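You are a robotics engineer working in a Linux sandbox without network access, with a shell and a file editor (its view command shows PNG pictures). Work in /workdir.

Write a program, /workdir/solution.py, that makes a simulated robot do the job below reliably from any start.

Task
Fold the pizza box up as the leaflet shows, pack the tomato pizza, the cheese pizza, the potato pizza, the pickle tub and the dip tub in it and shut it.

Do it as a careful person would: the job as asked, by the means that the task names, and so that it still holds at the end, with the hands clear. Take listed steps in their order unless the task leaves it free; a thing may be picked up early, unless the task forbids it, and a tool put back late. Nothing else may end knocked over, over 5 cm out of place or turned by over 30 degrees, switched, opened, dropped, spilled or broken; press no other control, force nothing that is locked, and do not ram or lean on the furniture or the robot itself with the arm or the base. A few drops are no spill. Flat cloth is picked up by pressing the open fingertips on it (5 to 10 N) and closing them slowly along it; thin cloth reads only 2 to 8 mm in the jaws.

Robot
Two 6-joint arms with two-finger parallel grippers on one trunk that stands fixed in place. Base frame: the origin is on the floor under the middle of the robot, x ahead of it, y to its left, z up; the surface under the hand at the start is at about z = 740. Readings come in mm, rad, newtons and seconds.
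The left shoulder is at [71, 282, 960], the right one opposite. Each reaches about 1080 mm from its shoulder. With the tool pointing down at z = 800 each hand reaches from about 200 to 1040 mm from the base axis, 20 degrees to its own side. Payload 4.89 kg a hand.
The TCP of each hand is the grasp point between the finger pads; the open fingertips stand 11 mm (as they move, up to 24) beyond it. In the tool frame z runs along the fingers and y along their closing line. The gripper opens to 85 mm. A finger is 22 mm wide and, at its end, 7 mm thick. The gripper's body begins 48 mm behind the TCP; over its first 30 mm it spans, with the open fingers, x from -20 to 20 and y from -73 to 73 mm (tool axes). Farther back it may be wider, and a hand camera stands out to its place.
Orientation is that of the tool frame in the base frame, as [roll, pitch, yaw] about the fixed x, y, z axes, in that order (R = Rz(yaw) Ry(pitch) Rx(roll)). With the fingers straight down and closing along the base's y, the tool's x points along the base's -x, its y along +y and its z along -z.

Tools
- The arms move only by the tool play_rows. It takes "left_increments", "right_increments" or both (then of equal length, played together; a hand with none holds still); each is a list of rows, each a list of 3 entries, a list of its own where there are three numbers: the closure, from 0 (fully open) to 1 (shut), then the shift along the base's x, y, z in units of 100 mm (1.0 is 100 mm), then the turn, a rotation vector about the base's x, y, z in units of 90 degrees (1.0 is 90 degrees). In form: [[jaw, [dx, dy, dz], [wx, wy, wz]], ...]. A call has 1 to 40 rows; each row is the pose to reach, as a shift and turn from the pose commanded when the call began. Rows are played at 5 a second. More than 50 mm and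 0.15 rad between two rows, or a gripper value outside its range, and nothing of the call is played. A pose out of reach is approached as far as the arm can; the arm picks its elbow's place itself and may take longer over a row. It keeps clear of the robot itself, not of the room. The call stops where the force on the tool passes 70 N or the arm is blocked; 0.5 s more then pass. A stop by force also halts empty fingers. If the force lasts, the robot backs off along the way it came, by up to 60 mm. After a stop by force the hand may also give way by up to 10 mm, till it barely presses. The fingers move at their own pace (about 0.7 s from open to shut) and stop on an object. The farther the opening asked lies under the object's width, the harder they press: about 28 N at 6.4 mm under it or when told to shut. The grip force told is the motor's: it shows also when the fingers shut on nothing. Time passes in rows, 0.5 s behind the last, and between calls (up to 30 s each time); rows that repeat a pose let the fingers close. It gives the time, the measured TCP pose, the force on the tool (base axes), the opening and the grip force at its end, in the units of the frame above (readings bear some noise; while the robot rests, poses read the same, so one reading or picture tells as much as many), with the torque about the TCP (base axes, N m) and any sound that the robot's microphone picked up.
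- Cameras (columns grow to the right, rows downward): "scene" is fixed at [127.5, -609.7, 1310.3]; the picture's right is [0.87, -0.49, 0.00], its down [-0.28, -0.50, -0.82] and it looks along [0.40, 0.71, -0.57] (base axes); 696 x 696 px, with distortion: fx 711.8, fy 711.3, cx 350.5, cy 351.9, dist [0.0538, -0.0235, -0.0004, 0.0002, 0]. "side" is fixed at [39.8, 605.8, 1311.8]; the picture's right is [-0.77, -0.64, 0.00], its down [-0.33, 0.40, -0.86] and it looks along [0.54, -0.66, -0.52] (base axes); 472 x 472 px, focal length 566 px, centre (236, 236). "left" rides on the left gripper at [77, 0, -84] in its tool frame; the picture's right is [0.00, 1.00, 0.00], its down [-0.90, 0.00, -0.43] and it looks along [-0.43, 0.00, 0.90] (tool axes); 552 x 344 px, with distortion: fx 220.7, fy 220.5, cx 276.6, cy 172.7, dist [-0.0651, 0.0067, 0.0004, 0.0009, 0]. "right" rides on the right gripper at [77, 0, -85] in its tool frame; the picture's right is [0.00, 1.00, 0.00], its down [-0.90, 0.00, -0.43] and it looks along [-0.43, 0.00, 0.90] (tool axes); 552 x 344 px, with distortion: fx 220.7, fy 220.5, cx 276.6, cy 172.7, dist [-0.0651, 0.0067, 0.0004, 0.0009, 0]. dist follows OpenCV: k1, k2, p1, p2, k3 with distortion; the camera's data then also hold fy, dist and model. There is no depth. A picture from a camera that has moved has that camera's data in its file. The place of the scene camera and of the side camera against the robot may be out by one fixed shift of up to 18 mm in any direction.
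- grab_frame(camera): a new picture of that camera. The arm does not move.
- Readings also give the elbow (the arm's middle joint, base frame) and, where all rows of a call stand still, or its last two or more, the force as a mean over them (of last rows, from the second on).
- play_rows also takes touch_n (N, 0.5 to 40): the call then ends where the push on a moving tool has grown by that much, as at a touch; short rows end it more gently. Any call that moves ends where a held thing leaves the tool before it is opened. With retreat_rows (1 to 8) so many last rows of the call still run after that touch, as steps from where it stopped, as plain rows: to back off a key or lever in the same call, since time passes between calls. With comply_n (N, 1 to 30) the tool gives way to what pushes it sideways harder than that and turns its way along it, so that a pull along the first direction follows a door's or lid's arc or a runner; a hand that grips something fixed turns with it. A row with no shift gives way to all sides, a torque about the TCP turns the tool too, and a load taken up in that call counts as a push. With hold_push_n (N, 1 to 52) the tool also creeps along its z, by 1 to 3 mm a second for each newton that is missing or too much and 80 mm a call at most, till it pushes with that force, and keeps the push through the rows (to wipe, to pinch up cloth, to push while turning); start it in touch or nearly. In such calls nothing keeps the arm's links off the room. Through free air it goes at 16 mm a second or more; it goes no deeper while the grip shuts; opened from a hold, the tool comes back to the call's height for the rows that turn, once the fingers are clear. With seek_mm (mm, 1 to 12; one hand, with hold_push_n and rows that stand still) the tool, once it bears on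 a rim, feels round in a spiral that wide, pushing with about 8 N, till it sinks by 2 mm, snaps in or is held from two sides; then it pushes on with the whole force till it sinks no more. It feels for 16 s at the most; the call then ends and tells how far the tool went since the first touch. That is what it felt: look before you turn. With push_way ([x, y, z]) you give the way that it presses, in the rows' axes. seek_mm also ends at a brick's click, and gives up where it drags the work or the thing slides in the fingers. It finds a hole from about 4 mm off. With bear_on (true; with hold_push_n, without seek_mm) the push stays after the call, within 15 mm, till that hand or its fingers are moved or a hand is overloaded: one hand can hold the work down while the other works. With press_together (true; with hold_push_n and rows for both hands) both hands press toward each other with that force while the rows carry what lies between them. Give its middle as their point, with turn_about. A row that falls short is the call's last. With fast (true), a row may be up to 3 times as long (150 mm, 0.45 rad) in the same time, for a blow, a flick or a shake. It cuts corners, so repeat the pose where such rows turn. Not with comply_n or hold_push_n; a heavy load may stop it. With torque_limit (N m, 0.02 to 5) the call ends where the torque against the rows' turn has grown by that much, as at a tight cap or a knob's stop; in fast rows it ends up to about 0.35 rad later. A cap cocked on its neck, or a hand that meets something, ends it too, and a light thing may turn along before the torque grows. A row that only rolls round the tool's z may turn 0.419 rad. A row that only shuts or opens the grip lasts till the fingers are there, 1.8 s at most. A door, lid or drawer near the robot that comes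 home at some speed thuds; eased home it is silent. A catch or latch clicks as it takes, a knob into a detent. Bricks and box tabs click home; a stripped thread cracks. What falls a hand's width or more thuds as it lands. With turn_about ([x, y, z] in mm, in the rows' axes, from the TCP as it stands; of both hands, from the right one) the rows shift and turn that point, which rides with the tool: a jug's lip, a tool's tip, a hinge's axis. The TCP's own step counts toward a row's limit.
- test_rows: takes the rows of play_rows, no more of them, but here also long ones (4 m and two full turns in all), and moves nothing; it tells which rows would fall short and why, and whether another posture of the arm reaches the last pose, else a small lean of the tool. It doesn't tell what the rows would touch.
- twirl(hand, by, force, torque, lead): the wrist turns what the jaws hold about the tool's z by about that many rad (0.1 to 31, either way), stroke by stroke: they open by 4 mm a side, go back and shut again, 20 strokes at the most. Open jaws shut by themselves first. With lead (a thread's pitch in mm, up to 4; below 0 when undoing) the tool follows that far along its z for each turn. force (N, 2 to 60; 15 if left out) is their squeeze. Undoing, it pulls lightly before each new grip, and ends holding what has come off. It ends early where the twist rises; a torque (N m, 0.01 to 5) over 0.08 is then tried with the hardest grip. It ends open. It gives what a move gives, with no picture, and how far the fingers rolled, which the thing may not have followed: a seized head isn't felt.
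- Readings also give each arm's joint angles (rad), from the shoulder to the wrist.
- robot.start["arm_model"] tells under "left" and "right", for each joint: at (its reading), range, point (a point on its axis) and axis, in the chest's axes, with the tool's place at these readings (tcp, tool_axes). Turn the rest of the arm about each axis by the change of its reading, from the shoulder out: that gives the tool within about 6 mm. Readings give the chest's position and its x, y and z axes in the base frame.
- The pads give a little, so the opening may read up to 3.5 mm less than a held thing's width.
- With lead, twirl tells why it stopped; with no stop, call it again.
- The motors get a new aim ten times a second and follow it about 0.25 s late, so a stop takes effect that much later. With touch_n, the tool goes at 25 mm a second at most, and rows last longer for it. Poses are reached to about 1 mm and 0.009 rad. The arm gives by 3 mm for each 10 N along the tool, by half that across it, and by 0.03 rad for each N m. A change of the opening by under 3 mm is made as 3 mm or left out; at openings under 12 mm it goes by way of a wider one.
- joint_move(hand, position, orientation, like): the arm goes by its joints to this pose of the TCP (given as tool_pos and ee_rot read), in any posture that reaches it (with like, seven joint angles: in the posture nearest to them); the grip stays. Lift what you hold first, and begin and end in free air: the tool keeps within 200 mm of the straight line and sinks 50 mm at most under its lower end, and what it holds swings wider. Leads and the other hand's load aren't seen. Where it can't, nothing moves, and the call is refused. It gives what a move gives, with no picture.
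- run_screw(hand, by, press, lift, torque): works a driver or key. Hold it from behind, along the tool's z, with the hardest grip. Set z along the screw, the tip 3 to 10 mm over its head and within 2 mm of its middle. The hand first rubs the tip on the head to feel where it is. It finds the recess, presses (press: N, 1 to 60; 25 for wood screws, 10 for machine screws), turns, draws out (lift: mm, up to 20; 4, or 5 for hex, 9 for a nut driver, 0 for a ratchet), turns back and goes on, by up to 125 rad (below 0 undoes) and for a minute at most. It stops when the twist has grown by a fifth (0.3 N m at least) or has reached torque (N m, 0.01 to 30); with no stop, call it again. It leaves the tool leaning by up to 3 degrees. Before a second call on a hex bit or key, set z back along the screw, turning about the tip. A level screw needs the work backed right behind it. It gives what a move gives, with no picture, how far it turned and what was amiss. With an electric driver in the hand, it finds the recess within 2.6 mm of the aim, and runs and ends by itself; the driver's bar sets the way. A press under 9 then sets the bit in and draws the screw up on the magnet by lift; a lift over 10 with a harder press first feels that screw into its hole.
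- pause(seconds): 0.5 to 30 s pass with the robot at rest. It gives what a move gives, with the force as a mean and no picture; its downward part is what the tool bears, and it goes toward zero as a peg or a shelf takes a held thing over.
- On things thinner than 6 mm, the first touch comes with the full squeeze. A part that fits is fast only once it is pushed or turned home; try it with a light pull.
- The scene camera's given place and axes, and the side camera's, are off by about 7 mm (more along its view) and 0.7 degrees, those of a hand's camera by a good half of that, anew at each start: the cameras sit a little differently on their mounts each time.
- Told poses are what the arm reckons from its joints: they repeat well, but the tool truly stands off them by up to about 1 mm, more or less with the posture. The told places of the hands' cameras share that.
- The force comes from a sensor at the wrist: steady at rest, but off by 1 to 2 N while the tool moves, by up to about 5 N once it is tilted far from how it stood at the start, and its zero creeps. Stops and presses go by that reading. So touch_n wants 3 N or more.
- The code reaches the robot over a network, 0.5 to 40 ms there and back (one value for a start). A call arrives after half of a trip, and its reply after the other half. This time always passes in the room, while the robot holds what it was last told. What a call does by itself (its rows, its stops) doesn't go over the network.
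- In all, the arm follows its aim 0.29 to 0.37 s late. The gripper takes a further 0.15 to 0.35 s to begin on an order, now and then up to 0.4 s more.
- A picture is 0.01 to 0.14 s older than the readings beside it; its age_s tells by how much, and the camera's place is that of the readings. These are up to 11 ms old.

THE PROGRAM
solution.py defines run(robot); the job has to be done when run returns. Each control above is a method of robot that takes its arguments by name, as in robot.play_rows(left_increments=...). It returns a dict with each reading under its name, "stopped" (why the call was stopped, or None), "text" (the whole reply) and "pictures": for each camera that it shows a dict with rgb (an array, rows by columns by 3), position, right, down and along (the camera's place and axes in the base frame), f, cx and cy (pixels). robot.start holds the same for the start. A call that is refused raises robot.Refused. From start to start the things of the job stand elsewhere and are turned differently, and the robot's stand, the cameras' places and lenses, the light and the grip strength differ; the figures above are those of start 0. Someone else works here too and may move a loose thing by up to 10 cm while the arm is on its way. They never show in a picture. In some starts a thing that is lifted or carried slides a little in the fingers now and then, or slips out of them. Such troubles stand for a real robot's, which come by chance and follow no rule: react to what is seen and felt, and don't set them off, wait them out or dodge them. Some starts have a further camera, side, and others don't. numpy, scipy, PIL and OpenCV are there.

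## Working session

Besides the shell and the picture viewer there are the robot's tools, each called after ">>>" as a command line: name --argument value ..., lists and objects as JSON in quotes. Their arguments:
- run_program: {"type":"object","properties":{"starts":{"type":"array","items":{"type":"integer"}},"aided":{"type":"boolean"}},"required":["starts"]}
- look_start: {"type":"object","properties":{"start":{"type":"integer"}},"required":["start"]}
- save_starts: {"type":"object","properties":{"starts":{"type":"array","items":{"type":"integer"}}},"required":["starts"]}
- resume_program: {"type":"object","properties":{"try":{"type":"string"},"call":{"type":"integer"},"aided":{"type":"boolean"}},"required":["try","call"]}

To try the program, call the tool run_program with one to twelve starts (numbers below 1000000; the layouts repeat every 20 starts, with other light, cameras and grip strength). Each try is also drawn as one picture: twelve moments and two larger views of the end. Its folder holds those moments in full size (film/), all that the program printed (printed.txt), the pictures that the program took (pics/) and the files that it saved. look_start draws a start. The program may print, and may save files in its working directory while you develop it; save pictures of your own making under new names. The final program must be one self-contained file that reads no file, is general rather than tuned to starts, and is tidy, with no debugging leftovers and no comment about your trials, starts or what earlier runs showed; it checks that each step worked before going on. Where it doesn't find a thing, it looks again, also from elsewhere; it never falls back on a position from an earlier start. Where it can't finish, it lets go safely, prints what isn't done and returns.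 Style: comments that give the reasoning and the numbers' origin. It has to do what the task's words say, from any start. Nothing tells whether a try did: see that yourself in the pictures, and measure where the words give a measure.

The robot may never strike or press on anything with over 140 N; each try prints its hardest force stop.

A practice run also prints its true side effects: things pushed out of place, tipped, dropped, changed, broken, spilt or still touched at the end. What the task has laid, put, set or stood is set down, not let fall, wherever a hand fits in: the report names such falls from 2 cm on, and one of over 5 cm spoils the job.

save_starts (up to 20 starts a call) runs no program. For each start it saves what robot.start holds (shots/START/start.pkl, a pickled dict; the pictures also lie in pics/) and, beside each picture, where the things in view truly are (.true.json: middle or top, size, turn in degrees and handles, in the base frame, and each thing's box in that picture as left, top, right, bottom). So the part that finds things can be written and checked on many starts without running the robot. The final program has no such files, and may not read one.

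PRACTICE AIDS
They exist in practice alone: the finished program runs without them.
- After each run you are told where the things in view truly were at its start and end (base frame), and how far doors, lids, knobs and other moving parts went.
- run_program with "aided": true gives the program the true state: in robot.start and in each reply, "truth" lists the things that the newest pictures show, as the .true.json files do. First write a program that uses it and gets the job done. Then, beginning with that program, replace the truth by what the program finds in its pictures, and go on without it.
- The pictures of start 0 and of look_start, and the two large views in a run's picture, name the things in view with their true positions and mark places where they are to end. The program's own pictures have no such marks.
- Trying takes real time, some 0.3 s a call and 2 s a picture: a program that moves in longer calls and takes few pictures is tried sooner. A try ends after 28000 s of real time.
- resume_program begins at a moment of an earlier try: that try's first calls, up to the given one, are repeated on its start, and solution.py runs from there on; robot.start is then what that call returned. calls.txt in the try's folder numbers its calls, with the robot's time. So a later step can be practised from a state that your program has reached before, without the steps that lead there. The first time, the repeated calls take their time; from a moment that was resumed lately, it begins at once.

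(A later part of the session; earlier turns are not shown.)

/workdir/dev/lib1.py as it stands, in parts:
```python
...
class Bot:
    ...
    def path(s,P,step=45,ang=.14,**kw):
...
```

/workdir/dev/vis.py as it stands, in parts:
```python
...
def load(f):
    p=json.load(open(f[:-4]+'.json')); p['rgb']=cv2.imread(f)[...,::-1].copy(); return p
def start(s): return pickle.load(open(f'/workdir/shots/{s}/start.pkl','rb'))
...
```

```bash
cd /workdir; ls; wc -l dev/*
```

```text
dev
pics
runs
shots
solution.py
start0
   52 dev/lib0.py
   74 dev/lib1.py
   89 dev/steps1.py
   24 dev/steps2.py
   50 dev/steps3.py
   16 dev/steps4.py
   28 dev/vis.py
  333 total
```

```bash
cd /workdir; cat dev/lib1.py dev/steps1.py dev/steps2.py
```

```text
import numpy as np, cv2, json, time
from scipy.spatial.transform import Rotation as Rot
np.set_printoptions(precision=1,suppress=True,linewidth=200)
X,Y,Z=np.eye(3)
H=('left','right')
def unit(v): v=np.array(v,float); return v/np.linalg.norm(v)
def rot(axis,deg): return Rot.from_rotvec(unit(axis)*np.radians(deg)).as_matrix()
def sind(a): return np.sin(np.radians(a))
def cosd(a): return np.cos(np.radians(a))
def axes(along,cam):
    z=unit(along); x=unit(np.array(cam,float)-z*np.dot(cam,z)); return np.c_[x,np.cross(z,x),z]
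def reach(w): return float(np.interp(w,[0,20,42.5,65,85],[23.9,23.9,22.3,17.8,10.7]))
class Stop(Exception): pass
class Bot:
    def __init__(s,robot):
        s.r=robot; s.last=robot.start; s.p={}; s.R={}; s.j={}
        for h in H:
            s.sync(h); w=robot.start[h+'_width']; s.j[h]=0. if w>84 else 1. if w<2 else 1-w/85
    def sync(s,h):
        s.p[h]=np.array(s.last[h+'_tool_pos'],float); s.R[h]=Rot.from_euler('xyz',s.last[h+'_ee_rot']).as_matrix()
    def path(s,P,step=45,ang=.14,**kw):
        n=max(len(v) for v in P.values()); rows={h:[] for h in P}; cur={h:(s.p[h],s.R[h],s.j[h]) for h in P}
        for i in range(n):
            nx={}
            for h,v in P.items():
                w=v[min(i,len(v)-1)]; w=tuple(w)+(None,)*(3-len(w))
                nx[h]=tuple(c if a is None else a for a,c in zip(w,cur[h]))
            d={h:(np.array(nx[h][0])-cur[h][0],Rot.from_matrix(nx[h][1]@cur[h][1].T).as_rotvec()) for h in P}
            m=max(1,int(np.ceil(max(max(np.linalg.norm(a)/step,np.linalg.norm(b)/ang) for a,b in d.values()))))
            for k in range(1,m+1):
                for h in P: rows[h].append((cur[h][0]+d[h][0]*k/m,Rot.from_rotvec(d[h][1]*k/m).as_matrix()@cur[h][1],cur[h][2]+(nx[h][2]-cur[h][2])*k/m))
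            cur=nx
        N=len(next(iter(rows.values())))
        for a in range(0,N,40):
            arg={h+'_increments':[[float(np.clip(j,0,1)),list((p-s.p[h])/100),list(Rot.from_matrix(R@s.R[h].T).as_rotvec()/(np.pi/2))] for p,R,j in rows[h][a:a+40]] for h in P}
            s.last=s.r.play_rows(**arg,**kw)
            for h in P: s.p[h],s.R[h],s.j[h]=rows[h][a:a+40][-1]
            ex=[l for l in s.last['text'].split('\n') if not l.startswith(('t:','left_','right_','chest','left joints','right joints','stopped in','stops so far'))]
            if ex:
                print('TXT',ex)
                if any('out of reach' in l for l in ex): raise Stop(ex)
            if s.last['stopped']:
                for h in P: s.sync(h)
                'as much' in s.last['stopped'] or print('STOP',s.last['stopped'])
                if 'as much' not in s.last['stopped'] and 'held thing' not in s.last['stopped']: raise Stop(s.last['stopped'])
                break
        if 'hold_push_n' in kw:
            for h in P: s.sync(h)
        for h in P:
            e=np.array(s.last[h+'_tool_pos'])-s.p[h]
            if np.linalg.norm(e)>8: print('SHORT',h,e)
        return s.last
    def go(s,h,*w,**kw): return s.path({h:list(w)},**kw)
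    def F(s,h): return np.array(s.last[h+'_ft_force'])
    def pos(s,h): return np.array(s.last[h+'_tool_pos'])
def truth(robot,cams=('scene',)):
    T={}
    for c in cams:
        for t in robot.grab_frame(camera=c)['truth']: T[t['name'].replace('pizza box ','')]=t
    return T
def angles(T): return " ".join("".join(w[0] for w in n.split()[:-1])+n.split()[-1][:4]+"=%.0f"%t["now"] for n,t in sorted(T.items()) if "now" in t and abs(t["now"])>0.9 and not (QUIET and abs(t["now"]-90)<3 and any(q in n for q in ('side','ear','front','inner','top'))))+" box "+str(T.get("pizza box",{}).get("centre"))+str(T.get("pizza box",{}).get("yaw"))
QUIET=True
class Box:
    """x toward the robot, y toward the lid, z up from the table."""
    def __init__(s,c,yaw):
        s.c=np.array([c[0],c[1],740.]); s.B=rot(Z,yaw)
        s.front,s.lid='left','right'
        if s.B[1,1]>0: s.B[:,0]*=-1; s.front,s.lid='right','left'
    def W(s,*p): return s.c+s.B@np.array(p,float).ravel()
    def L(s,p): return s.B.T@(np.array(p)-s.c)
    def pose(s,p,along=(0,0,-1),cam=(1,0,0),w=0,off=(0,0,0)):
        """p: fingertip middle + off (box axes)"""
        R=axes(s.B@np.array(along,float),s.B@np.array(cam,float))
        return (s.W(np.array(p,float)-np.array(off,float))-R[:,2]*reach(w),R,1-w/85)
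T0=time.time()
class Job:
    def __init__(s,robot,T):
        s.r=robot; s.b=Bot(robot); s.bx=Box(T['pizza box']['centre'],T['pizza box']['yaw']); s.A,s.B=s.bx.front,s.bx.lid
    def rep(s,tag,h,*cams):
        T=truth(s.r,cams); ex=''
        if 'lid' in T:
            p=s.bx.L(T['lid']['centre'])-(0,91.7,1.5); a=np.radians(T['lid']['now']); ex='back~%.0f'%np.degrees(np.arctan2(p[2],p[1])-np.arctan2(86.4*np.sin(a),49+86.4*np.cos(a)))
        print(tag,s.tip(h),s.F(h),angles(T) if cams else '',ex,round(time.time()-T0))
    def tip(s,h):
        R=Rot.from_euler('xyz',s.b.last[h+'_ee_rot']).as_matrix()
        return s.bx.L(s.b.pos(h)+R[:,2]*reach(s.b.last[h+'_width']))
    def F(s,h): return s.bx.B.T@s.b.F(h)
    def hold(s,h,t,y=20,also=None,n=45,tilt=30):
        al=(0,-t*sind(tilt),-cosd(tilt)); P={h:[s.bx.pose((0,t*y,80),al),s.bx.pose((0,t*y,7),al)]}
        if also: P.update(also)
        s.b.path(P); s.F0=s.F(h); s.n=n
        s.b.go(h,*[(None,)]*6,hold_push_n=n,bear_on=True,push_way=[0,0,-1])
    def brace(s,h,f):
        for i in range(2):
            d=(np.array(f)+s.F(h)-s.F0)*[1,1,0]
            if np.linalg.norm(d)<3: break
            s.b.go(h,(s.b.p[h]+s.bx.B@d*.35,),(None,),step=3,hold_push_n=s.n,bear_on=True,push_way=[0,0,-1])
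            print('  brace',s.F(h)-s.F0)
    def release(s,h):
        s.b.go(h,(s.b.p[h]+Z*35,)); s.b.sync(h)
    def bite(s,h,edge,out,N,cam=(1,0,0)):
        """returns P(shift): pose pressing on the edge, edge offset"""
        b,bx=s.b,s.bx; out=np.array(out,float); edge=np.array(edge,float)
        P=lambda r,z: bx.pose(edge+out*(r+11)+Z*z,cam=cam)
        rz=lambda: ((s.tip(h)-edge)@out-11,s.tip(h)[2])
        b.go(h,P(8,30),P(8,4),step=25)
        b.go(h,P(8,-5),step=1.5,touch_n=4); z0=rz()[1]
        b.go(h,P(8,z0+.8),P(5,z0+.8)); F0=s.F(h)
        b.go(h,P(-8,z0+.8),step=1.2,touch_n=4); e=rz()[0]
        away=(bx.B@out)[0]
        r,z=e-.4*N,z0-.3-.08*N*away
        b.go(h,P(e+1,z0),P(r,z),P(r,z))
        for i in range(3):
            F=s.F(h)-F0; n=F@out; up=rz()[1]-z0
            print('  load',round(e,1),round(z0,1),'n',round(n,1),'fz',round(F[2],1),'r',round(rz()[0],1),'up',round(up,1))
            dz=-up-.4 if up>.25 and F[2]<1.5 else (F[2]-2)/3 if F[2]>3 and z0>-3 else 0
            dr=(n-N)*.3 if abs(n-N)>.14*N else 0
            if not dz and not dr or i==2: break
            r+=np.clip(dr,-2,2); z+=dz; b.go(h,P(r,z),P(r,z))
        return e,r,z0,F0
    def lift(s,h,hinge,out,L,N=20,top=56,rows=5,cam=(1,0,0),tries=3):
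        b,bx=s.b,s.bx; out=np.array(out,float); hinge=np.array(hinge,float)
        P=lambda r,z: bx.pose(hinge+out*(r+11)+Z*z,cam=cam)
        for k in range(tries):
            e,r,z0,F0=s.bite(h,hinge+out*L,out,N,cam)
            b.go(h,*[P(e+(r-e+L)*cosd(a),z0+(r-e+L)*sind(a)) for a in np.linspace(0,top,rows+1)[1:]])
            n=(s.F(h)-F0)@out; print('  lifted',round(n,1),s.F(h)-F0)
            if n>3: return e
            b.go(h,P(L+10,60))
        raise Stop('lift')
    def swing(s,h,y0,y,half,N,top,back,rows,sx=-1):
        """lift a panel hinged at y0 by its side edge at y"""
        b,bx=s.b,s.bx
        for k in range(3):
            e,r,z0,F0=s.bite(h,(sx*half,y,0),(sx,0,0),N)
            P=lambda a,r=r: bx.pose((sx*(half+11+r),y0+(y-y0)*cosd(a),z0+abs(y-y0)*sind(a)))
            b.go(h,*[P(a) for a in np.linspace(0,top,rows+1)[1:]])
            n=(s.F(h)-F0)[0]*sx; print('  swung',round(n,1),s.F(h)-F0); s.rep('swung',h,h)
            if n>.4*N:
                b.go(h,*[P(a) for a in np.linspace(top,back,4)[1:]],P(back,12)); return e
            b.go(h,P(top,12))
        raise Stop('swing')
    def side(s,sx,hold,top=158):
        b,bx,h=s.b,s.bx,s.B; L=49.6
        s.brace(s.A,(sx*10,0,0))
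        de=s.lift(h,(sx*86.4,-10,0),(sx,0,0),L,N=20,rows=5)
        s.brace(s.A,(sx*3,0,0))
        def arc(a,y=52,d=10):
            lean=np.interp(a,[25,75],[25,0]); u=np.array([sx*sind(lean),0,cosd(lean)]); n=np.array([-sx*cosd(lean),0,sind(lean)])
            r=L if a+lean<90 else L-d
            C=np.array([sx*(86.4+de+r*cosd(a)+1.5*sind(a)),y,1.5+r*sind(a)-1.5*cosd(a)])
            return bx.pose(C-(d*u if a+lean<90 else 0)-11*n,-u)
        p=arc(26)
        b.go(h,bx.pose((sx*140,-10,42)),bx.pose((sx*158,10,35)),(p[0]+bx.B@X*sx*14,p[1]),*[arc(a) for a in list(range(26,top-3,8))+[top]],step=20); s.rep('over',h,h)
        s.r.pause(seconds=hold)
        b.go(h,*[arc(a) for a in range(140,69,-14)],bx.pose((sx*130,90,90)),step=30); s.rep('rest',h,h)
    def ear(s,h,sx,t,top=170,hold=1):
        b,bx=s.b,s.bx
        def at(a,z=13,r=38):
            d=np.array([-sx*sind(a),t*cosd(a),0]); n=np.array([sx*cosd(a),t*sind(a),0])
            return bx.pose(np.array([sx*86.4,t*88.3,z])+r*d+n*(1.5+11*abs(n[0])+13*abs(n[1])))
        b.go(h,at(-50,80),at(-50,20),*[at(a) for a in list(range(-35,top,15))+[top]],*[(None,)]*int(hold*5),step=25)
        rest=.56*(top-10); b.go(h,*[at(a) for a in np.linspace(top,rest+20,3)[1:]],at(rest+20,40),at(rest+20,90),step=25); s.rep('ear rest',h,h)
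def chain(a1,a2,a3,rho):
    """point on the inner wall's outer face, (y,z)"""
    d=lambda A: np.array([-cosd(A),sind(A)]); A=a1+a2+a3
    return np.array([-91.6,1.5])+48.9*d(a1)+6.9*d(a1+a2)+rho*d(A)+1.5*np.array([-sind(A),-cosd(A)])
def knee(k,rho,a1=90):
    a2=min(.85*k,88); return chain(a1,a2,k-a2,rho)
def front0(s):
    s.swing(s.A,-91.6,-184,82.5,9,70,40,10)
def front1(s,look=True):
    b,bx,h=s.b,s.bx,s.A
    at=lambda p: bx.pose((0,p[0],p[1]),cam=(0,-1,0))
    rise=lambda a: at(chain(a,0,0,47.2)-(11,np.interp(a,[70,90],[14,5])))
    p=rise(32)
    b.go(h,bx.pose((-110,-215,65)),(p[0]-bx.B@Y*18,p[1]),*[rise(a) for a in range(32,93,6)],step=20)
    def roll(k):
        a1=np.interp(k,[0,20,60,100,135],[91,91,82,82,90]); up=a1+k<180
        rho=43 if up else np.interp(k,[110,160],[21,32])
        return at(knee(k,rho,a1)-(11 if up else -11,0))
    for K in (range(8,49,8),range(56,89,8),range(96,129,8),range(136,161,8),range(164,185,4)):
        b.go(h,*[roll(k) for k in K],step=8)
        if look: s.rep('roll %d'%K[-1],h,'left','right')
    p=roll(184)
    b.go(h,(p[0]-bx.B@Y*6,),step=2); s.rep('push',h,'left','right')
    b.go(h,at((-55,22)),at((-60,90)),at((-100,130)),step=20); s.rep('free',h,'left','right','side')
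```

```bash
cd /workdir; cat dev/steps3.py dev/steps4.py dev/vis.py; sed -n '/^def run/,$p' runs/027_start6/solution.py; sed -n '/^def run/,$p' runs/025_start6/solution.py
```

```text
def jaw(p,w): return (p[0],p[1],1-w/85)
def lidax(lam): return np.array([0,cosd(lam),sind(lam)]),np.array([0,-sind(lam),cosd(lam)])
BH=np.array([0,91.7,1.5])
def seat(s):
    b,bx,h=s.b,s.bx,s.A
    P=lambda z: bx.pose((0,-80,z),cam=(0,-1,0))
    b.go(h,P(60)); b.go(h,*[(None,)]*8,hold_push_n=25,push_way=[0,0,-1]); s.rep('seat',h,'right'); s.release(h)
def clamp(s,also):
    b,bx,h=s.b,s.bx,s.A
    P=lambda z,w: jaw(bx.pose((0,-88.2,z)),w)
    b.path({h:[P(90,45),P(20,45)],**also}); b.go(h,P(20,0),(None,),(None,)); print(b.last[h+'_width'])
def lidup(s):
    b,bx,h=s.b,s.bx,s.B
    def P(a,back=0):
        lean=np.interp(a,[19,60],[35,15]); u,n=lidax(90-lean)
        if a+lean<90: tip=BH+262.3*lidax(a)[0]-30*u-15.5*n
        else: tip=BH+232*lidax(a)[0]-6*u-14.5*n
        return bx.pose(tip+back*Y,-u)
    def tilt(t):
        Rx=rot(X,t); E=np.array([0,-93.1,0]); return bx.pose(E+Rx@(np.array([0,-88.2,20])-E)+Z*t/8,Rx@-Z)
    clamp(s,{h:[bx.pose((0,260,150)),P(19,45)]})
    b.go(s.A,*[tilt(t) for t in (3,6,9,12)]); s.rep('tilted',s.A,'scene')
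    b.go(h,P(17),step=15)
    b.path({s.A:[tilt(t) for t in (9,6,3,0)],h:[P(a) for a in (17,18,19,20)]}); s.rep('flat',h,'scene')
    b.go(h,*[P(a) for a in range(28,101,8)],*[(None,)]*10); s.rep('lid100',h,'scene',s.A)
    b.go(h,*[P(a) for a in range(92,35,-8)]); s.rep('lidrest',h,'scene',s.A)
    b.go(h,P(36,40),(P(36,40)[0]+Z*110,))
def wing(s,sx,low=37,lam=58,top=110):
    b,bx,h=s.b,s.bx,s.B; e,n=lidax(lam)
    def P(t,w,up=0,l=lam):
        d=sx*cosd(t)*X+sind(t)*n; dl=sx*cosd(t)*X+sind(t)*lidax(l)[1]
        return jaw(bx.pose(BH+sx*82*X+28*dl+186*lidax(l)[0]+up*lidax(l)[0],-e,sx*d),w)
    b.go(h,P(0,80,100,low),P(0,80,0,low),step=35); s.rep('at wing',h,h)
    b.go(h,P(0,70,0,(low+lam)/2),P(0,50),P(0,0),(None,),(None,)); print(b.last[h+'_width'])
    if b.last[h+'_width']<.3: raise Stop('no wing')
    b.go(h,*[P(t,0) for t in range(8,top+1,8)],P(top,0),*[(None,)]*8); s.rep('wing',h,h,s.A)
    rest=.56*(top-10)
    b.go(h,*[P(t,0) for t in np.linspace(top,rest,8)[1:]]); b.go(h,P(rest,25),(None,),P(rest,25,0,low+5),P(rest,25,100,low+5)); s.rep('wing rest',h,h,s.A)
def flap(s,low=37,lam=30,top=112):
    b,bx,h=s.b,s.bx,s.B
    def P(l,t,w,up=0,lead=0):
        d=lidax(l+t)[0]
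        return jaw(bx.pose(BH+221.3*lidax(l)[0]+(19+up)*d,-lidax(l+t+lead)[0]),w)
    b.go(h,P(low,0,80,55,15),P(low,0,80,0,15),step=35); s.rep('at flap',h,h)
    b.go(h,P(low,0,0,0,15),(None,),(None,)); print(b.last[h+'_width'])
    if b.last[h+'_width']<.3: raise Stop('no flap')
    b.go(h,*[P(low+(lam-low)*u,top*u,0) for u in np.linspace(.2,1,12)],*[(None,)]*8); s.rep('flap',h,h,s.A)
    rest=.56*(top-10)
    b.go(h,*[P(lam+(low-lam)*u,top+(rest-top)*u,0) for u in np.linspace(0,1,7)[1:]])
    b.go(h,P(low,rest,40),(None,),(None,),P(low,rest,40,60)); s.rep('flap rest',h,h,s.A,'scene')
def lidpt(be,ga,l,n):
    e,nn=lidax(be+ga); return BH+49*lidax(be)[0]+l*e+n*nn
def squeeze(s):
    b,bx,A,B=s.b,s.bx,s.A,s.B
    def P(sx,p,x):
        al=np.array([-sx*sind(20),0,-cosd(20)]); out=np.array([sx*cosd(20),0,-sind(20)])
        return bx.pose(p+sx*x*X+11*out,al)
    both=lambda pts: {A:[P(-1,*q) for q in pts],B:[P(1,*q) for q in pts]}
    p0=lidpt(33,3,129,18)
    b.go(A,jaw(bx.pose((0,-88.2,20)),45),(None,),(None,),jaw(bx.pose((0,-88.2,130)),45))
    b.path({B:[bx.pose((60,280,260)),P(1,p0+Z*90,125)],A:[bx.pose((-110,50,200)),P(-1,p0+Z*90,125)]})
    b.path(both([(p0,122)])); b.path(both([(p0,100),(p0,80.5)]),step=8); s.rep('squeezed',A,A,B)
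    for path in (((42,4),(51,5),(60,7),(68,10),(75,14)),((81,19),(86,25),(89,32)),((90,40),(90,48),(90,56),(90,63),(90,70))):
        b.path(both([(lidpt(be,ga,129,19),80.5) for be,ga in path]),step=15); s.rep('at %d %d'%path[-1],A,A,B); print(s.F(B))
    p=lidpt(90,70,129,19)
    b.path(both([(p,95),(p+Z*10,110),(p+Z*90,130)]),step=15); s.rep('let go',A,A,B,'side')
import numpy as np, cv2, pickle, json, glob
def project(pic,P):
    P=np.asarray(P,float)-np.asarray(pic['position'])
    z=P@np.asarray(pic['along']); x=P@np.asarray(pic['right'])/z; y=P@np.asarray(pic['down'])/z
    if 'dist' in pic:
        k1,k2,p1,p2,k3=pic['dist']; r=x*x+y*y; g=1+r*(k1+r*(k2+r*k3))
        x,y=x*g+2*p1*x*y+p2*(r+2*x*x),y*g+p1*(r+2*y*y)+2*p2*x*y
    u=np.stack([pic['cx']+pic['f']*x,pic['cy']+pic.get('fy',pic['f'])*y],-1)
    u[z<=1]=-1e4
    return u
def ortho(pic,x0=230,x1=930,y0=-500,y1=550,res=2.5,z=742):
    xs=np.arange(x1,x0,-res); ys=np.arange(y1,y0,-res)
    G=np.stack(np.broadcast_arrays(xs[:,None],ys[None,:],float(z)),-1)
    u=project(pic,G).astype(np.float32)
    return cv2.remap(pic['rgb'],u[...,0],u[...,1],cv2.INTER_LINEAR)
def load(f):
    p=json.load(open(f[:-4]+'.json')); p['rgb']=cv2.imread(f)[...,::-1].copy(); return p
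def start(s): return pickle.load(open(f'/workdir/shots/{s}/start.pkl','rb'))
def save(f,im): cv2.imwrite(f,np.ascontiguousarray(im[...,::-1]))
def tile(ims,n):
    h=max(i.shape[0] for i in ims); w=max(i.shape[1] for i in ims)
    W=np.zeros((h*((len(ims)+n-1)//n),w*n,3),np.uint8)
    for k,i in enumerate(ims): W[k//n*h:k//n*h+i.shape[0],k%n*w:k%n*w+i.shape[1]]=i
    return W
def sheet(files,n,out='/workdir/pics/v.png',scale=1,crop=None):
    ims=[cv2.imread(f)[...,::-1] for f in files]
    if crop: ims=[i[crop[1]:crop[3],crop[0]:crop[2]] for i in ims]
    save(out,tile([cv2.resize(i,None,fx=scale,fy=scale,interpolation=cv2.INTER_CUBIC if scale>1 else cv2.INTER_AREA) for i in ims],n))
def run(robot):
    j=s=Job(robot,truth(robot,('side',))); b,bx,h=j.b,j.bx,j.A
    j.n=50; j.F0=np.zeros(3); j.brace(j.B,(0,12,0))
    def at(p,t=0): return bx.pose((0,p[0]+11*cosd(t),p[1]-11*sind(t)),(0,-sind(t),-cosd(t)),cam=(0,-1,0))
    def tuck(f,rho,t=10): return at(np.array([-84.7,50.4])+rho*np.array([cosd(f),-sind(f)])+1.5*np.array([sind(f),cosd(f)]),t)
    b.go(h,tuck(45,32,3),tuck(53,39,7),tuck(60,43),step=8); s.rep('60',h,'right')
    b.go(h,*[tuck(f,r) for f,r in ((66,43),(72,42),(78,41))],step=8); s.rep('78',h,'right')
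    b.go(h,*[tuck(f,r) for f,r in ((84,39.5),(90,38.5))],step=8); s.rep('90',h,'right'); print(s.F(j.B))
    b.go(h,*[tuck(f,r) for f,r in ((95,38),(100,38))],step=8); s.rep('100',h,'right')
    b.go(h,*[tuck(f,r) for f,r in ((104,38.5),(108,39.5))],step=8); s.rep('108',h,'right'); print(s.F(j.B))
    p=b.p[h]
    b.go(h,(p-Z*3,),(p-Z*5,),step=2); s.rep('seat',h,'right')
    b.go(h,at((-60,22)),at((-70,90)),at((-100,130)),step=20); s.rep('free',h,'left','right','side')
def run(robot):
    j=Job(robot,{t['name']:t for t in robot.start['truth']}); b,bx=j.b,j.bx
    top={509:158,446:163,573:154}[int(round(bx.c[0]))]
    j.hold(j.A,-1,also={j.B:[bx.pose((-160,60,150)),bx.pose((-160,0,60))]})
    j.side(-1,7,top); b.go(j.B,bx.pose((150,110,90)),bx.pose((160,0,70)))
    j.side(1,7,top)
    j.ear(j.B,1,1); j.ear(j.B,-1,1)
    j.release(j.A)
    b.path({j.A:[bx.pose((0,-40,100),(0,sind(30),-cosd(30))),bx.pose((0,-200,120))],j.B:[bx.pose((0,120,120))]})
    j.hold(j.B,1,y=35)
    j.ear(j.A,1,-1); j.ear(j.A,-1,-1)
    front0(j); front1(j)
```

```bash
cd /workdir; ls runs | tail -8; ls runs/031_start6/pics | tail -8; cat runs/032_start6/printed.txt; python3 -c "
import sys; sys.path.insert(0,'dev')
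from vis import *
d=start(6); print(d.keys()); import pprint; pprint.pprint(d['arm_model'],width=200,compact=True)
"
```

```text
025_start6
026_start6
027_start6
028_start6
029_start6
030_start6
031_start6
032_start6
156_left.json
156_left.png
160_right.json
160_right.png
161_left.json
161_left.png
162_scene.json
162_scene.png
TXT ['left hand out of reach, approached as far as the arm can: row 9 (row 9: joint 3 at its end (1 is at the shoulder); short by 30.0 mm and 0.052 rad)']
Traceback (most recent call last):
  File "solution.py", line 257, in run
    squeeze(j)
    ~~~~~~~^^^
  File "solution.py", line 248, in squeeze
    b.path({B:[bx.pose((60,280,260)),P(1,p0+Z*90,125)],A:[bx.pose((-110,50,200)),P(-1,p0+Z*90,125)]})
    ~~~~~~^^^^^^^^^^^^^^^^^^^^^^^^^^^^^^^^^^^^^^^^^^^^^^^^^^^^^^^^^^^^^^^^^^^^^^^^^^^^^^^^^^^^^^^^^^^
  File "solution.py", line 41, in path
    if any('out of reach' in l for l in ex): raise Stop(ex)
                                             ^^^^^^^^^^^^^^
<run_path>.Stop: ['left hand out of reach, approached as far as the arm can: row 9 (row 9: joint 3 at its end (1 is at the shoulder); short by 30.0 mm and 0.052 rad)']
dict_keys(['stopped', 'text', 't', 'left_tool_pos', 'left_ee_rot', 'left_ft_force', 'left_torque', 'left_width', 'left_grip_force', 'left_joint angles', 'left_elbow', 'right_tool_pos', 'right_ee_rot', 'right_ft_force', 'right_torque', 'right_width', 'right_grip_force', 'right_joint angles', 'right_elbow', 'chest position', 'chest axes', 'pictures', 'arm_model'])
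{'left': {'at': [0.31538, 0.16912, 0.0, 1.59122, 1.76034, 1.57045, 0.31486],
          'axis': [[0.0, 0.0, -1.0], [0.3102, 0.9507, 0.0], [0.0, 0.0, 0.0], [0.3102, 0.9507, 0.0], [-0.3102, -0.9507, 0.0], [0.9507, -0.3102, 0.0001], [0.0001, 0.0004, 1.0]],
          'point': [[60.0, 420.0, 0.0], [17.2, 288.8, 0.0], [17.2, 288.8, 0.0], [125.8, 391.2, 418.9], [491.8, 271.7, 345.1], [452.4, 151.0, 345.1], [547.5, 119.9, 245.1]],
          'range': [[-2.96706, 2.96706], [-1.65806, 1.95477], [0.0, 0.0], [0.03491, 2.86234], [-1.15192, 4.76475], [-2.96706, 2.96706], [-3.05433, 3.05433]],
          'slides': [False, False, False, False, False, False, False],
          'tcp': [547.5, 119.9, 103.1],
          'tool_axes': [[-1.0, 0.0006, 0.0001], [0.0006, 1.0, -0.0004], [-0.0001, -0.0004, -1.0]]},
 'right': {'at': [-0.1604, 0.02845, 0.0, 1.79141, 1.8216, 1.57359, -0.16162],
           'axis': [[0.0, 0.0, 1.0], [0.1598, 0.9872, 0.0], [0.0, 0.0, 0.0], [0.1598, 0.9872, 0.0], [-0.1598, -0.9872, 0.0], [-0.9872, 0.1598, -0.0018], [0.0013, -0.003, -1.0]],
           'point': [[60.0, -420.0, 0.0], [82.1, -283.8, 0.0], [82.1, -283.8, 0.0], [73.0, -415.0, 424.8], [448.1, -475.7, 328.2], [468.4, -350.3, 328.2], [567.2, -366.6, 228.4]],
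           'range': [[-2.96706, 2.96706], [-1.65806, 1.95477], [0.0, 0.0], [0.03491, 2.86234], [-1.15192, 4.76475], [-2.96706, 2.96706], [-3.05433, 3.05433]],
           'slides': [False, False, False, False, False, False, False],
           'tcp': [567.4, -367.1, 86.4],
           'tool_axes': [[-1.0, -0.0011, -0.0013], [-0.0011, 1.0, -0.003], [0.0013, -0.003, -1.0]]}}
```

View /workdir/runs/031_start6/film.png

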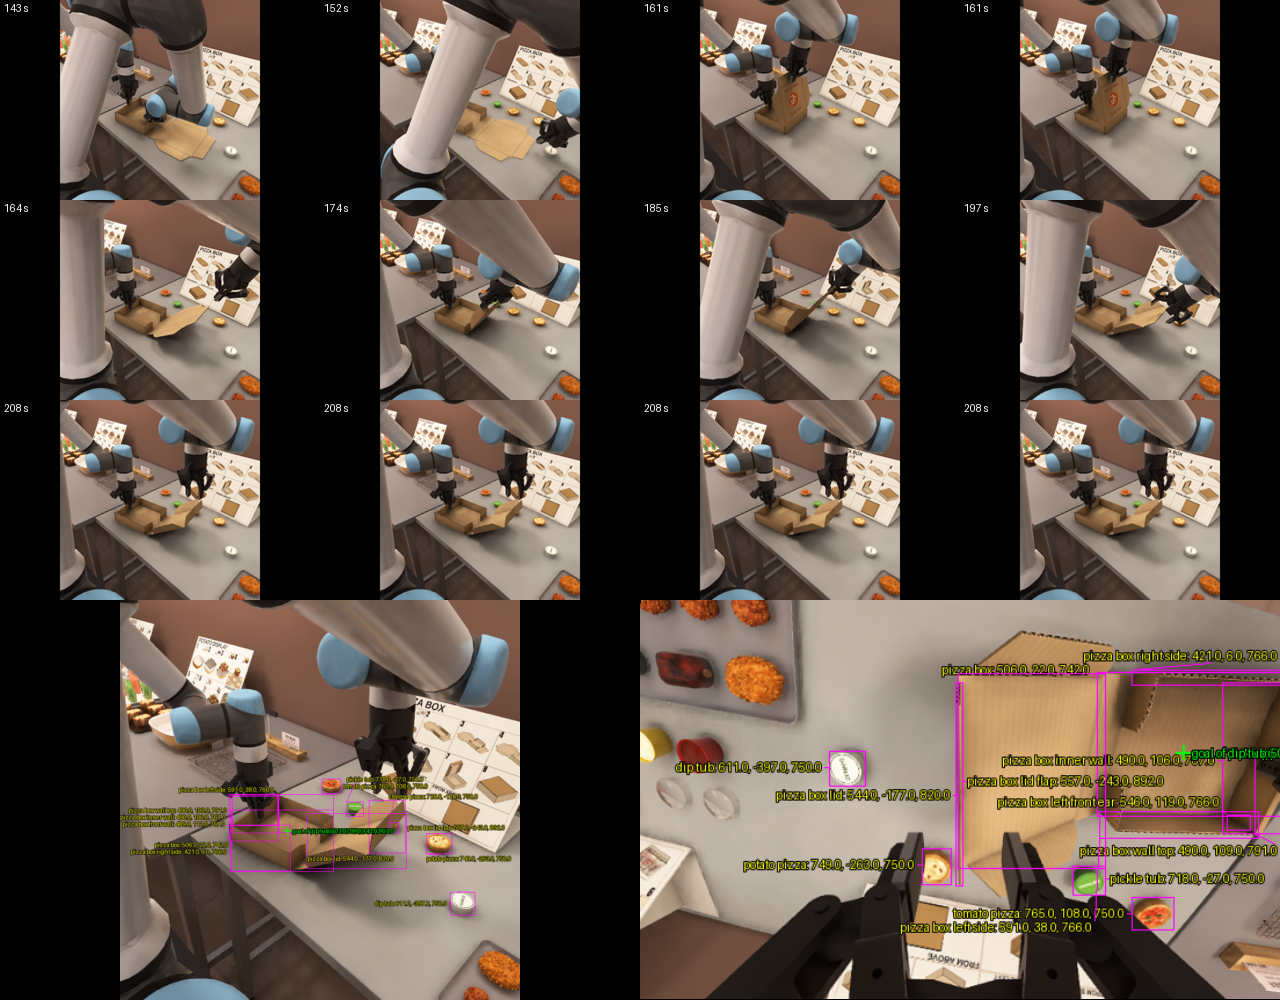

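```bash
cd /workdir
cat > dev/layout.py <<'E'
import numpy as np
from scipy.optimize import minimize
r=np.array([29,29,29,22,22.])
def marg(v):
    P=v[:15].reshape(5,3); m=[]
    for i,(x,y,f) in enumerate(P):
        u=np.array([np.cos(f),np.sin(f)]); w=np.array([-u[1],u[0]]); c=np.array([x,y])
        m+=[76-r[i]-abs(x),76-r[i]-abs(y-1.7)]
        for a,b in ((r[i]+4+22,12),(r[i]+4+13,11)):
            for s in(-1,1):
                for t in(-1,1):
                    q=c+s*a*u+t*b*w; m+=[84.9-abs(q[0]),q[1]+83.2,86.8-q[1]]
        for k in range(i):
            d=P[k,:2]-c; m.append(np.hypot(*d)-r[i]-r[k])
            a=abs(d@u); b=abs(d@w)
            m.append(np.hypot(max(r[i]-a,a-r[i]-17,0),max(b-11,0))-r[k])
    return np.array(m)
rng=np.random.default_rng(0); out=[]
for it in range(150):
    v=np.c_[rng.uniform(-45,45,(5,2)),rng.uniform(0,np.pi,5)].ravel()
    R=minimize(lambda v:-v[15],np.r_[v,-20],constraints={'type':'ineq','fun':lambda v:marg(v)-v[15]},method='SLSQP',options={'maxiter':80})
    out.append((marg(R.x).min(),R.x[:15].reshape(5,3)))
out.sort(key=lambda o:-o[0])
for m,P in out[:6]: P=P.copy(); P[:,2]=np.degrees(P[:,2])%180; print(round(m,1),np.round(P).astype(int).tolist())
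E
timeout 500 python3 dev/layout.py; sed -n '/^def run/,$p' runs/031_start6/solution.py; cat runs/031_start6/printed.txt; python3 -c "
import json;d=json.load(open('shots/6/pics/'+__import__('os').listdir('shots/6/pics')[0].split('.')[0].rsplit('_',1)[0]+'_scene.true.json'))
for t in d['things']:
    if 'box' not in t['name']: print(t)"
```

```text
3.8 [[-43, 27, 119], [30, -37, 144], [-32, -34, 42], [7, 52, 155], [50, 30, 103]]
3.8 [[43, 27, 113], [-30, -37, 36], [32, -34, 138], [-7, 52, 25], [-50, 31, 107]]
3.7 [[-43, -11, 60], [-16, 45, 178], [43, 29, 120], [-4, -49, 9], [38, -25, 137]]
3.1 [[36, -31, 49], [-15, 2, 90], [37, 34, 131], [-34, -49, 0], [-34, 53, 180]]
3.1 [[30, -25, 90], [-44, 28, 60], [-35, -32, 47], [6, 49, 150], [51, 35, 112]]
3.0 [[0, 46, 14], [-44, 3, 97], [44, 4, 90], [33, -49, 25], [-31, -49, 0]]
def run(robot):
    T={'pizza box':{'centre':[507,22],'yaw':-169.4}}
    j=s=Job(robot,T); b,bx,h=j.b,j.bx,j.A; b.j[j.A]=1
    s.rep('rest',j.B,j.A,'scene')
    wing(j,1); wing(j,-1); flap(j)
rest [ -1.7 342.8 232.5] [-1.2  0.2 -1.4] lflap=1 box [507.0, 22.0, 742.0]-169.0  41
at wing [110.1 246.  123.4] [-0.5  1.2 -0.6] lid=3 lflap=1 box [506.0, 22.0, 742.0]-169.0 back~33 46
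2.7
wing [ 72.3 168.8 172.9] [1.4 2.4 0.9] lid=3 lflap=-6 rlwing=109 box [506.0, 22.0, 742.0]-169.0 back~55 65
wing rest [ 97.3 289.2 209.9] [-1.4  0.6 -0.7] lflap=-1 rlwing=56 box [506.0, 22.0, 742.0]-169.0  78
at wing [-110.1  246.4  123.2] [-0.9  0.8  0.1] lflap=-1 box [506.0, 22.0, 742.0]-169.0  84
2.7
wing [-72.5 168.8 173.3] [-2.4  1.8 -0.8] llwing=109 lid=3 lflap=-7 box [506.0, 22.0, 742.0]-169.0 back~55 108
wing rest [-97.3 289.6 210. ] [-1.4  0.9 -1. ] llwing=56 lflap=-1 box [506.0, 22.0, 742.0]-169.0  124
at flap [  0.1 291.5 155.5] [-1.4  1.  -0.2] lid=3 lflap=-1 rlwing=56 box [506.0, 22.0, 742.0]-169.0 back~34 133
3.1
flap [ -0.  268.9 123.7] [0.5 0.2 2.2] llwing=56 lid=4 lflap=111 rlwing=56 box [506.0, 22.0, 742.0]-169.0 back~27 159
flap rest [  0.3 263.1 214.6] [-0.5  0.6 -0.7] lid=3 lflap=57 box [506.0, 22.0, 742.0]-169.0 back~33 178
{'name': 'tomato pizza', 'centre': [765.0, 108.0, 750.0], 'size': [58.0, 58.0, 20.0], 'yaw': 124.0, 'tilt': 0, 'foot_top_z': [740.0, 760.0], 'box': [351, 311, 384, 336]}
{'name': 'cheese pizza', 'centre': [728.0, -128.0, 750.0], 'size': [58.0, 58.0, 20.0], 'yaw': 83.0, 'tilt': 0, 'foot_top_z': [740.0, 760.0], 'box': [445, 373, 485, 405]}
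{'name': 'potato pizza', 'centre': [749.0, -263.0, 750.0], 'size': [58.0, 58.0, 20.0], 'yaw': 123.0, 'tilt': 0, 'foot_top_z': [740.0, 760.0], 'box': [533, 406, 577, 441]}
{'name': 'pickle tub', 'centre': [718.0, -27.0, 750.0], 'size': [44.0, 44.0, 21.0], 'yaw': 129.0, 'tilt': 0, 'foot_top_z': [740.0, 761.0], 'box': [394, 351, 423, 377]}
{'name': 'dip tub', 'centre': [611.0, -397.0, 750.0], 'size': [44.0, 44.0, 21.0], 'yaw': 17.0, 'tilt': 0, 'foot_top_z': [740.0, 761.0], 'box': [575, 508, 617, 548]}
{'name': 'small croquette', 'centre': [520.0, -515.0, 759.0], 'size': [67.0, 46.0, 30.0], 'yaw': -90.0, 'tilt': 0, 'foot_top_z': [744.0, 774.0], 'box': [623, 609, 706, 680]}
{'name': 'chicken bite', 'centre': [442.0, -510.0, 758.0], 'size': [32.0, 34.0, 28.0], 'yaw': -90.0, 'tilt': 0, 'foot_top_z': [744.0, 772.0], 'box': [596, 671, 645, 707]}
```

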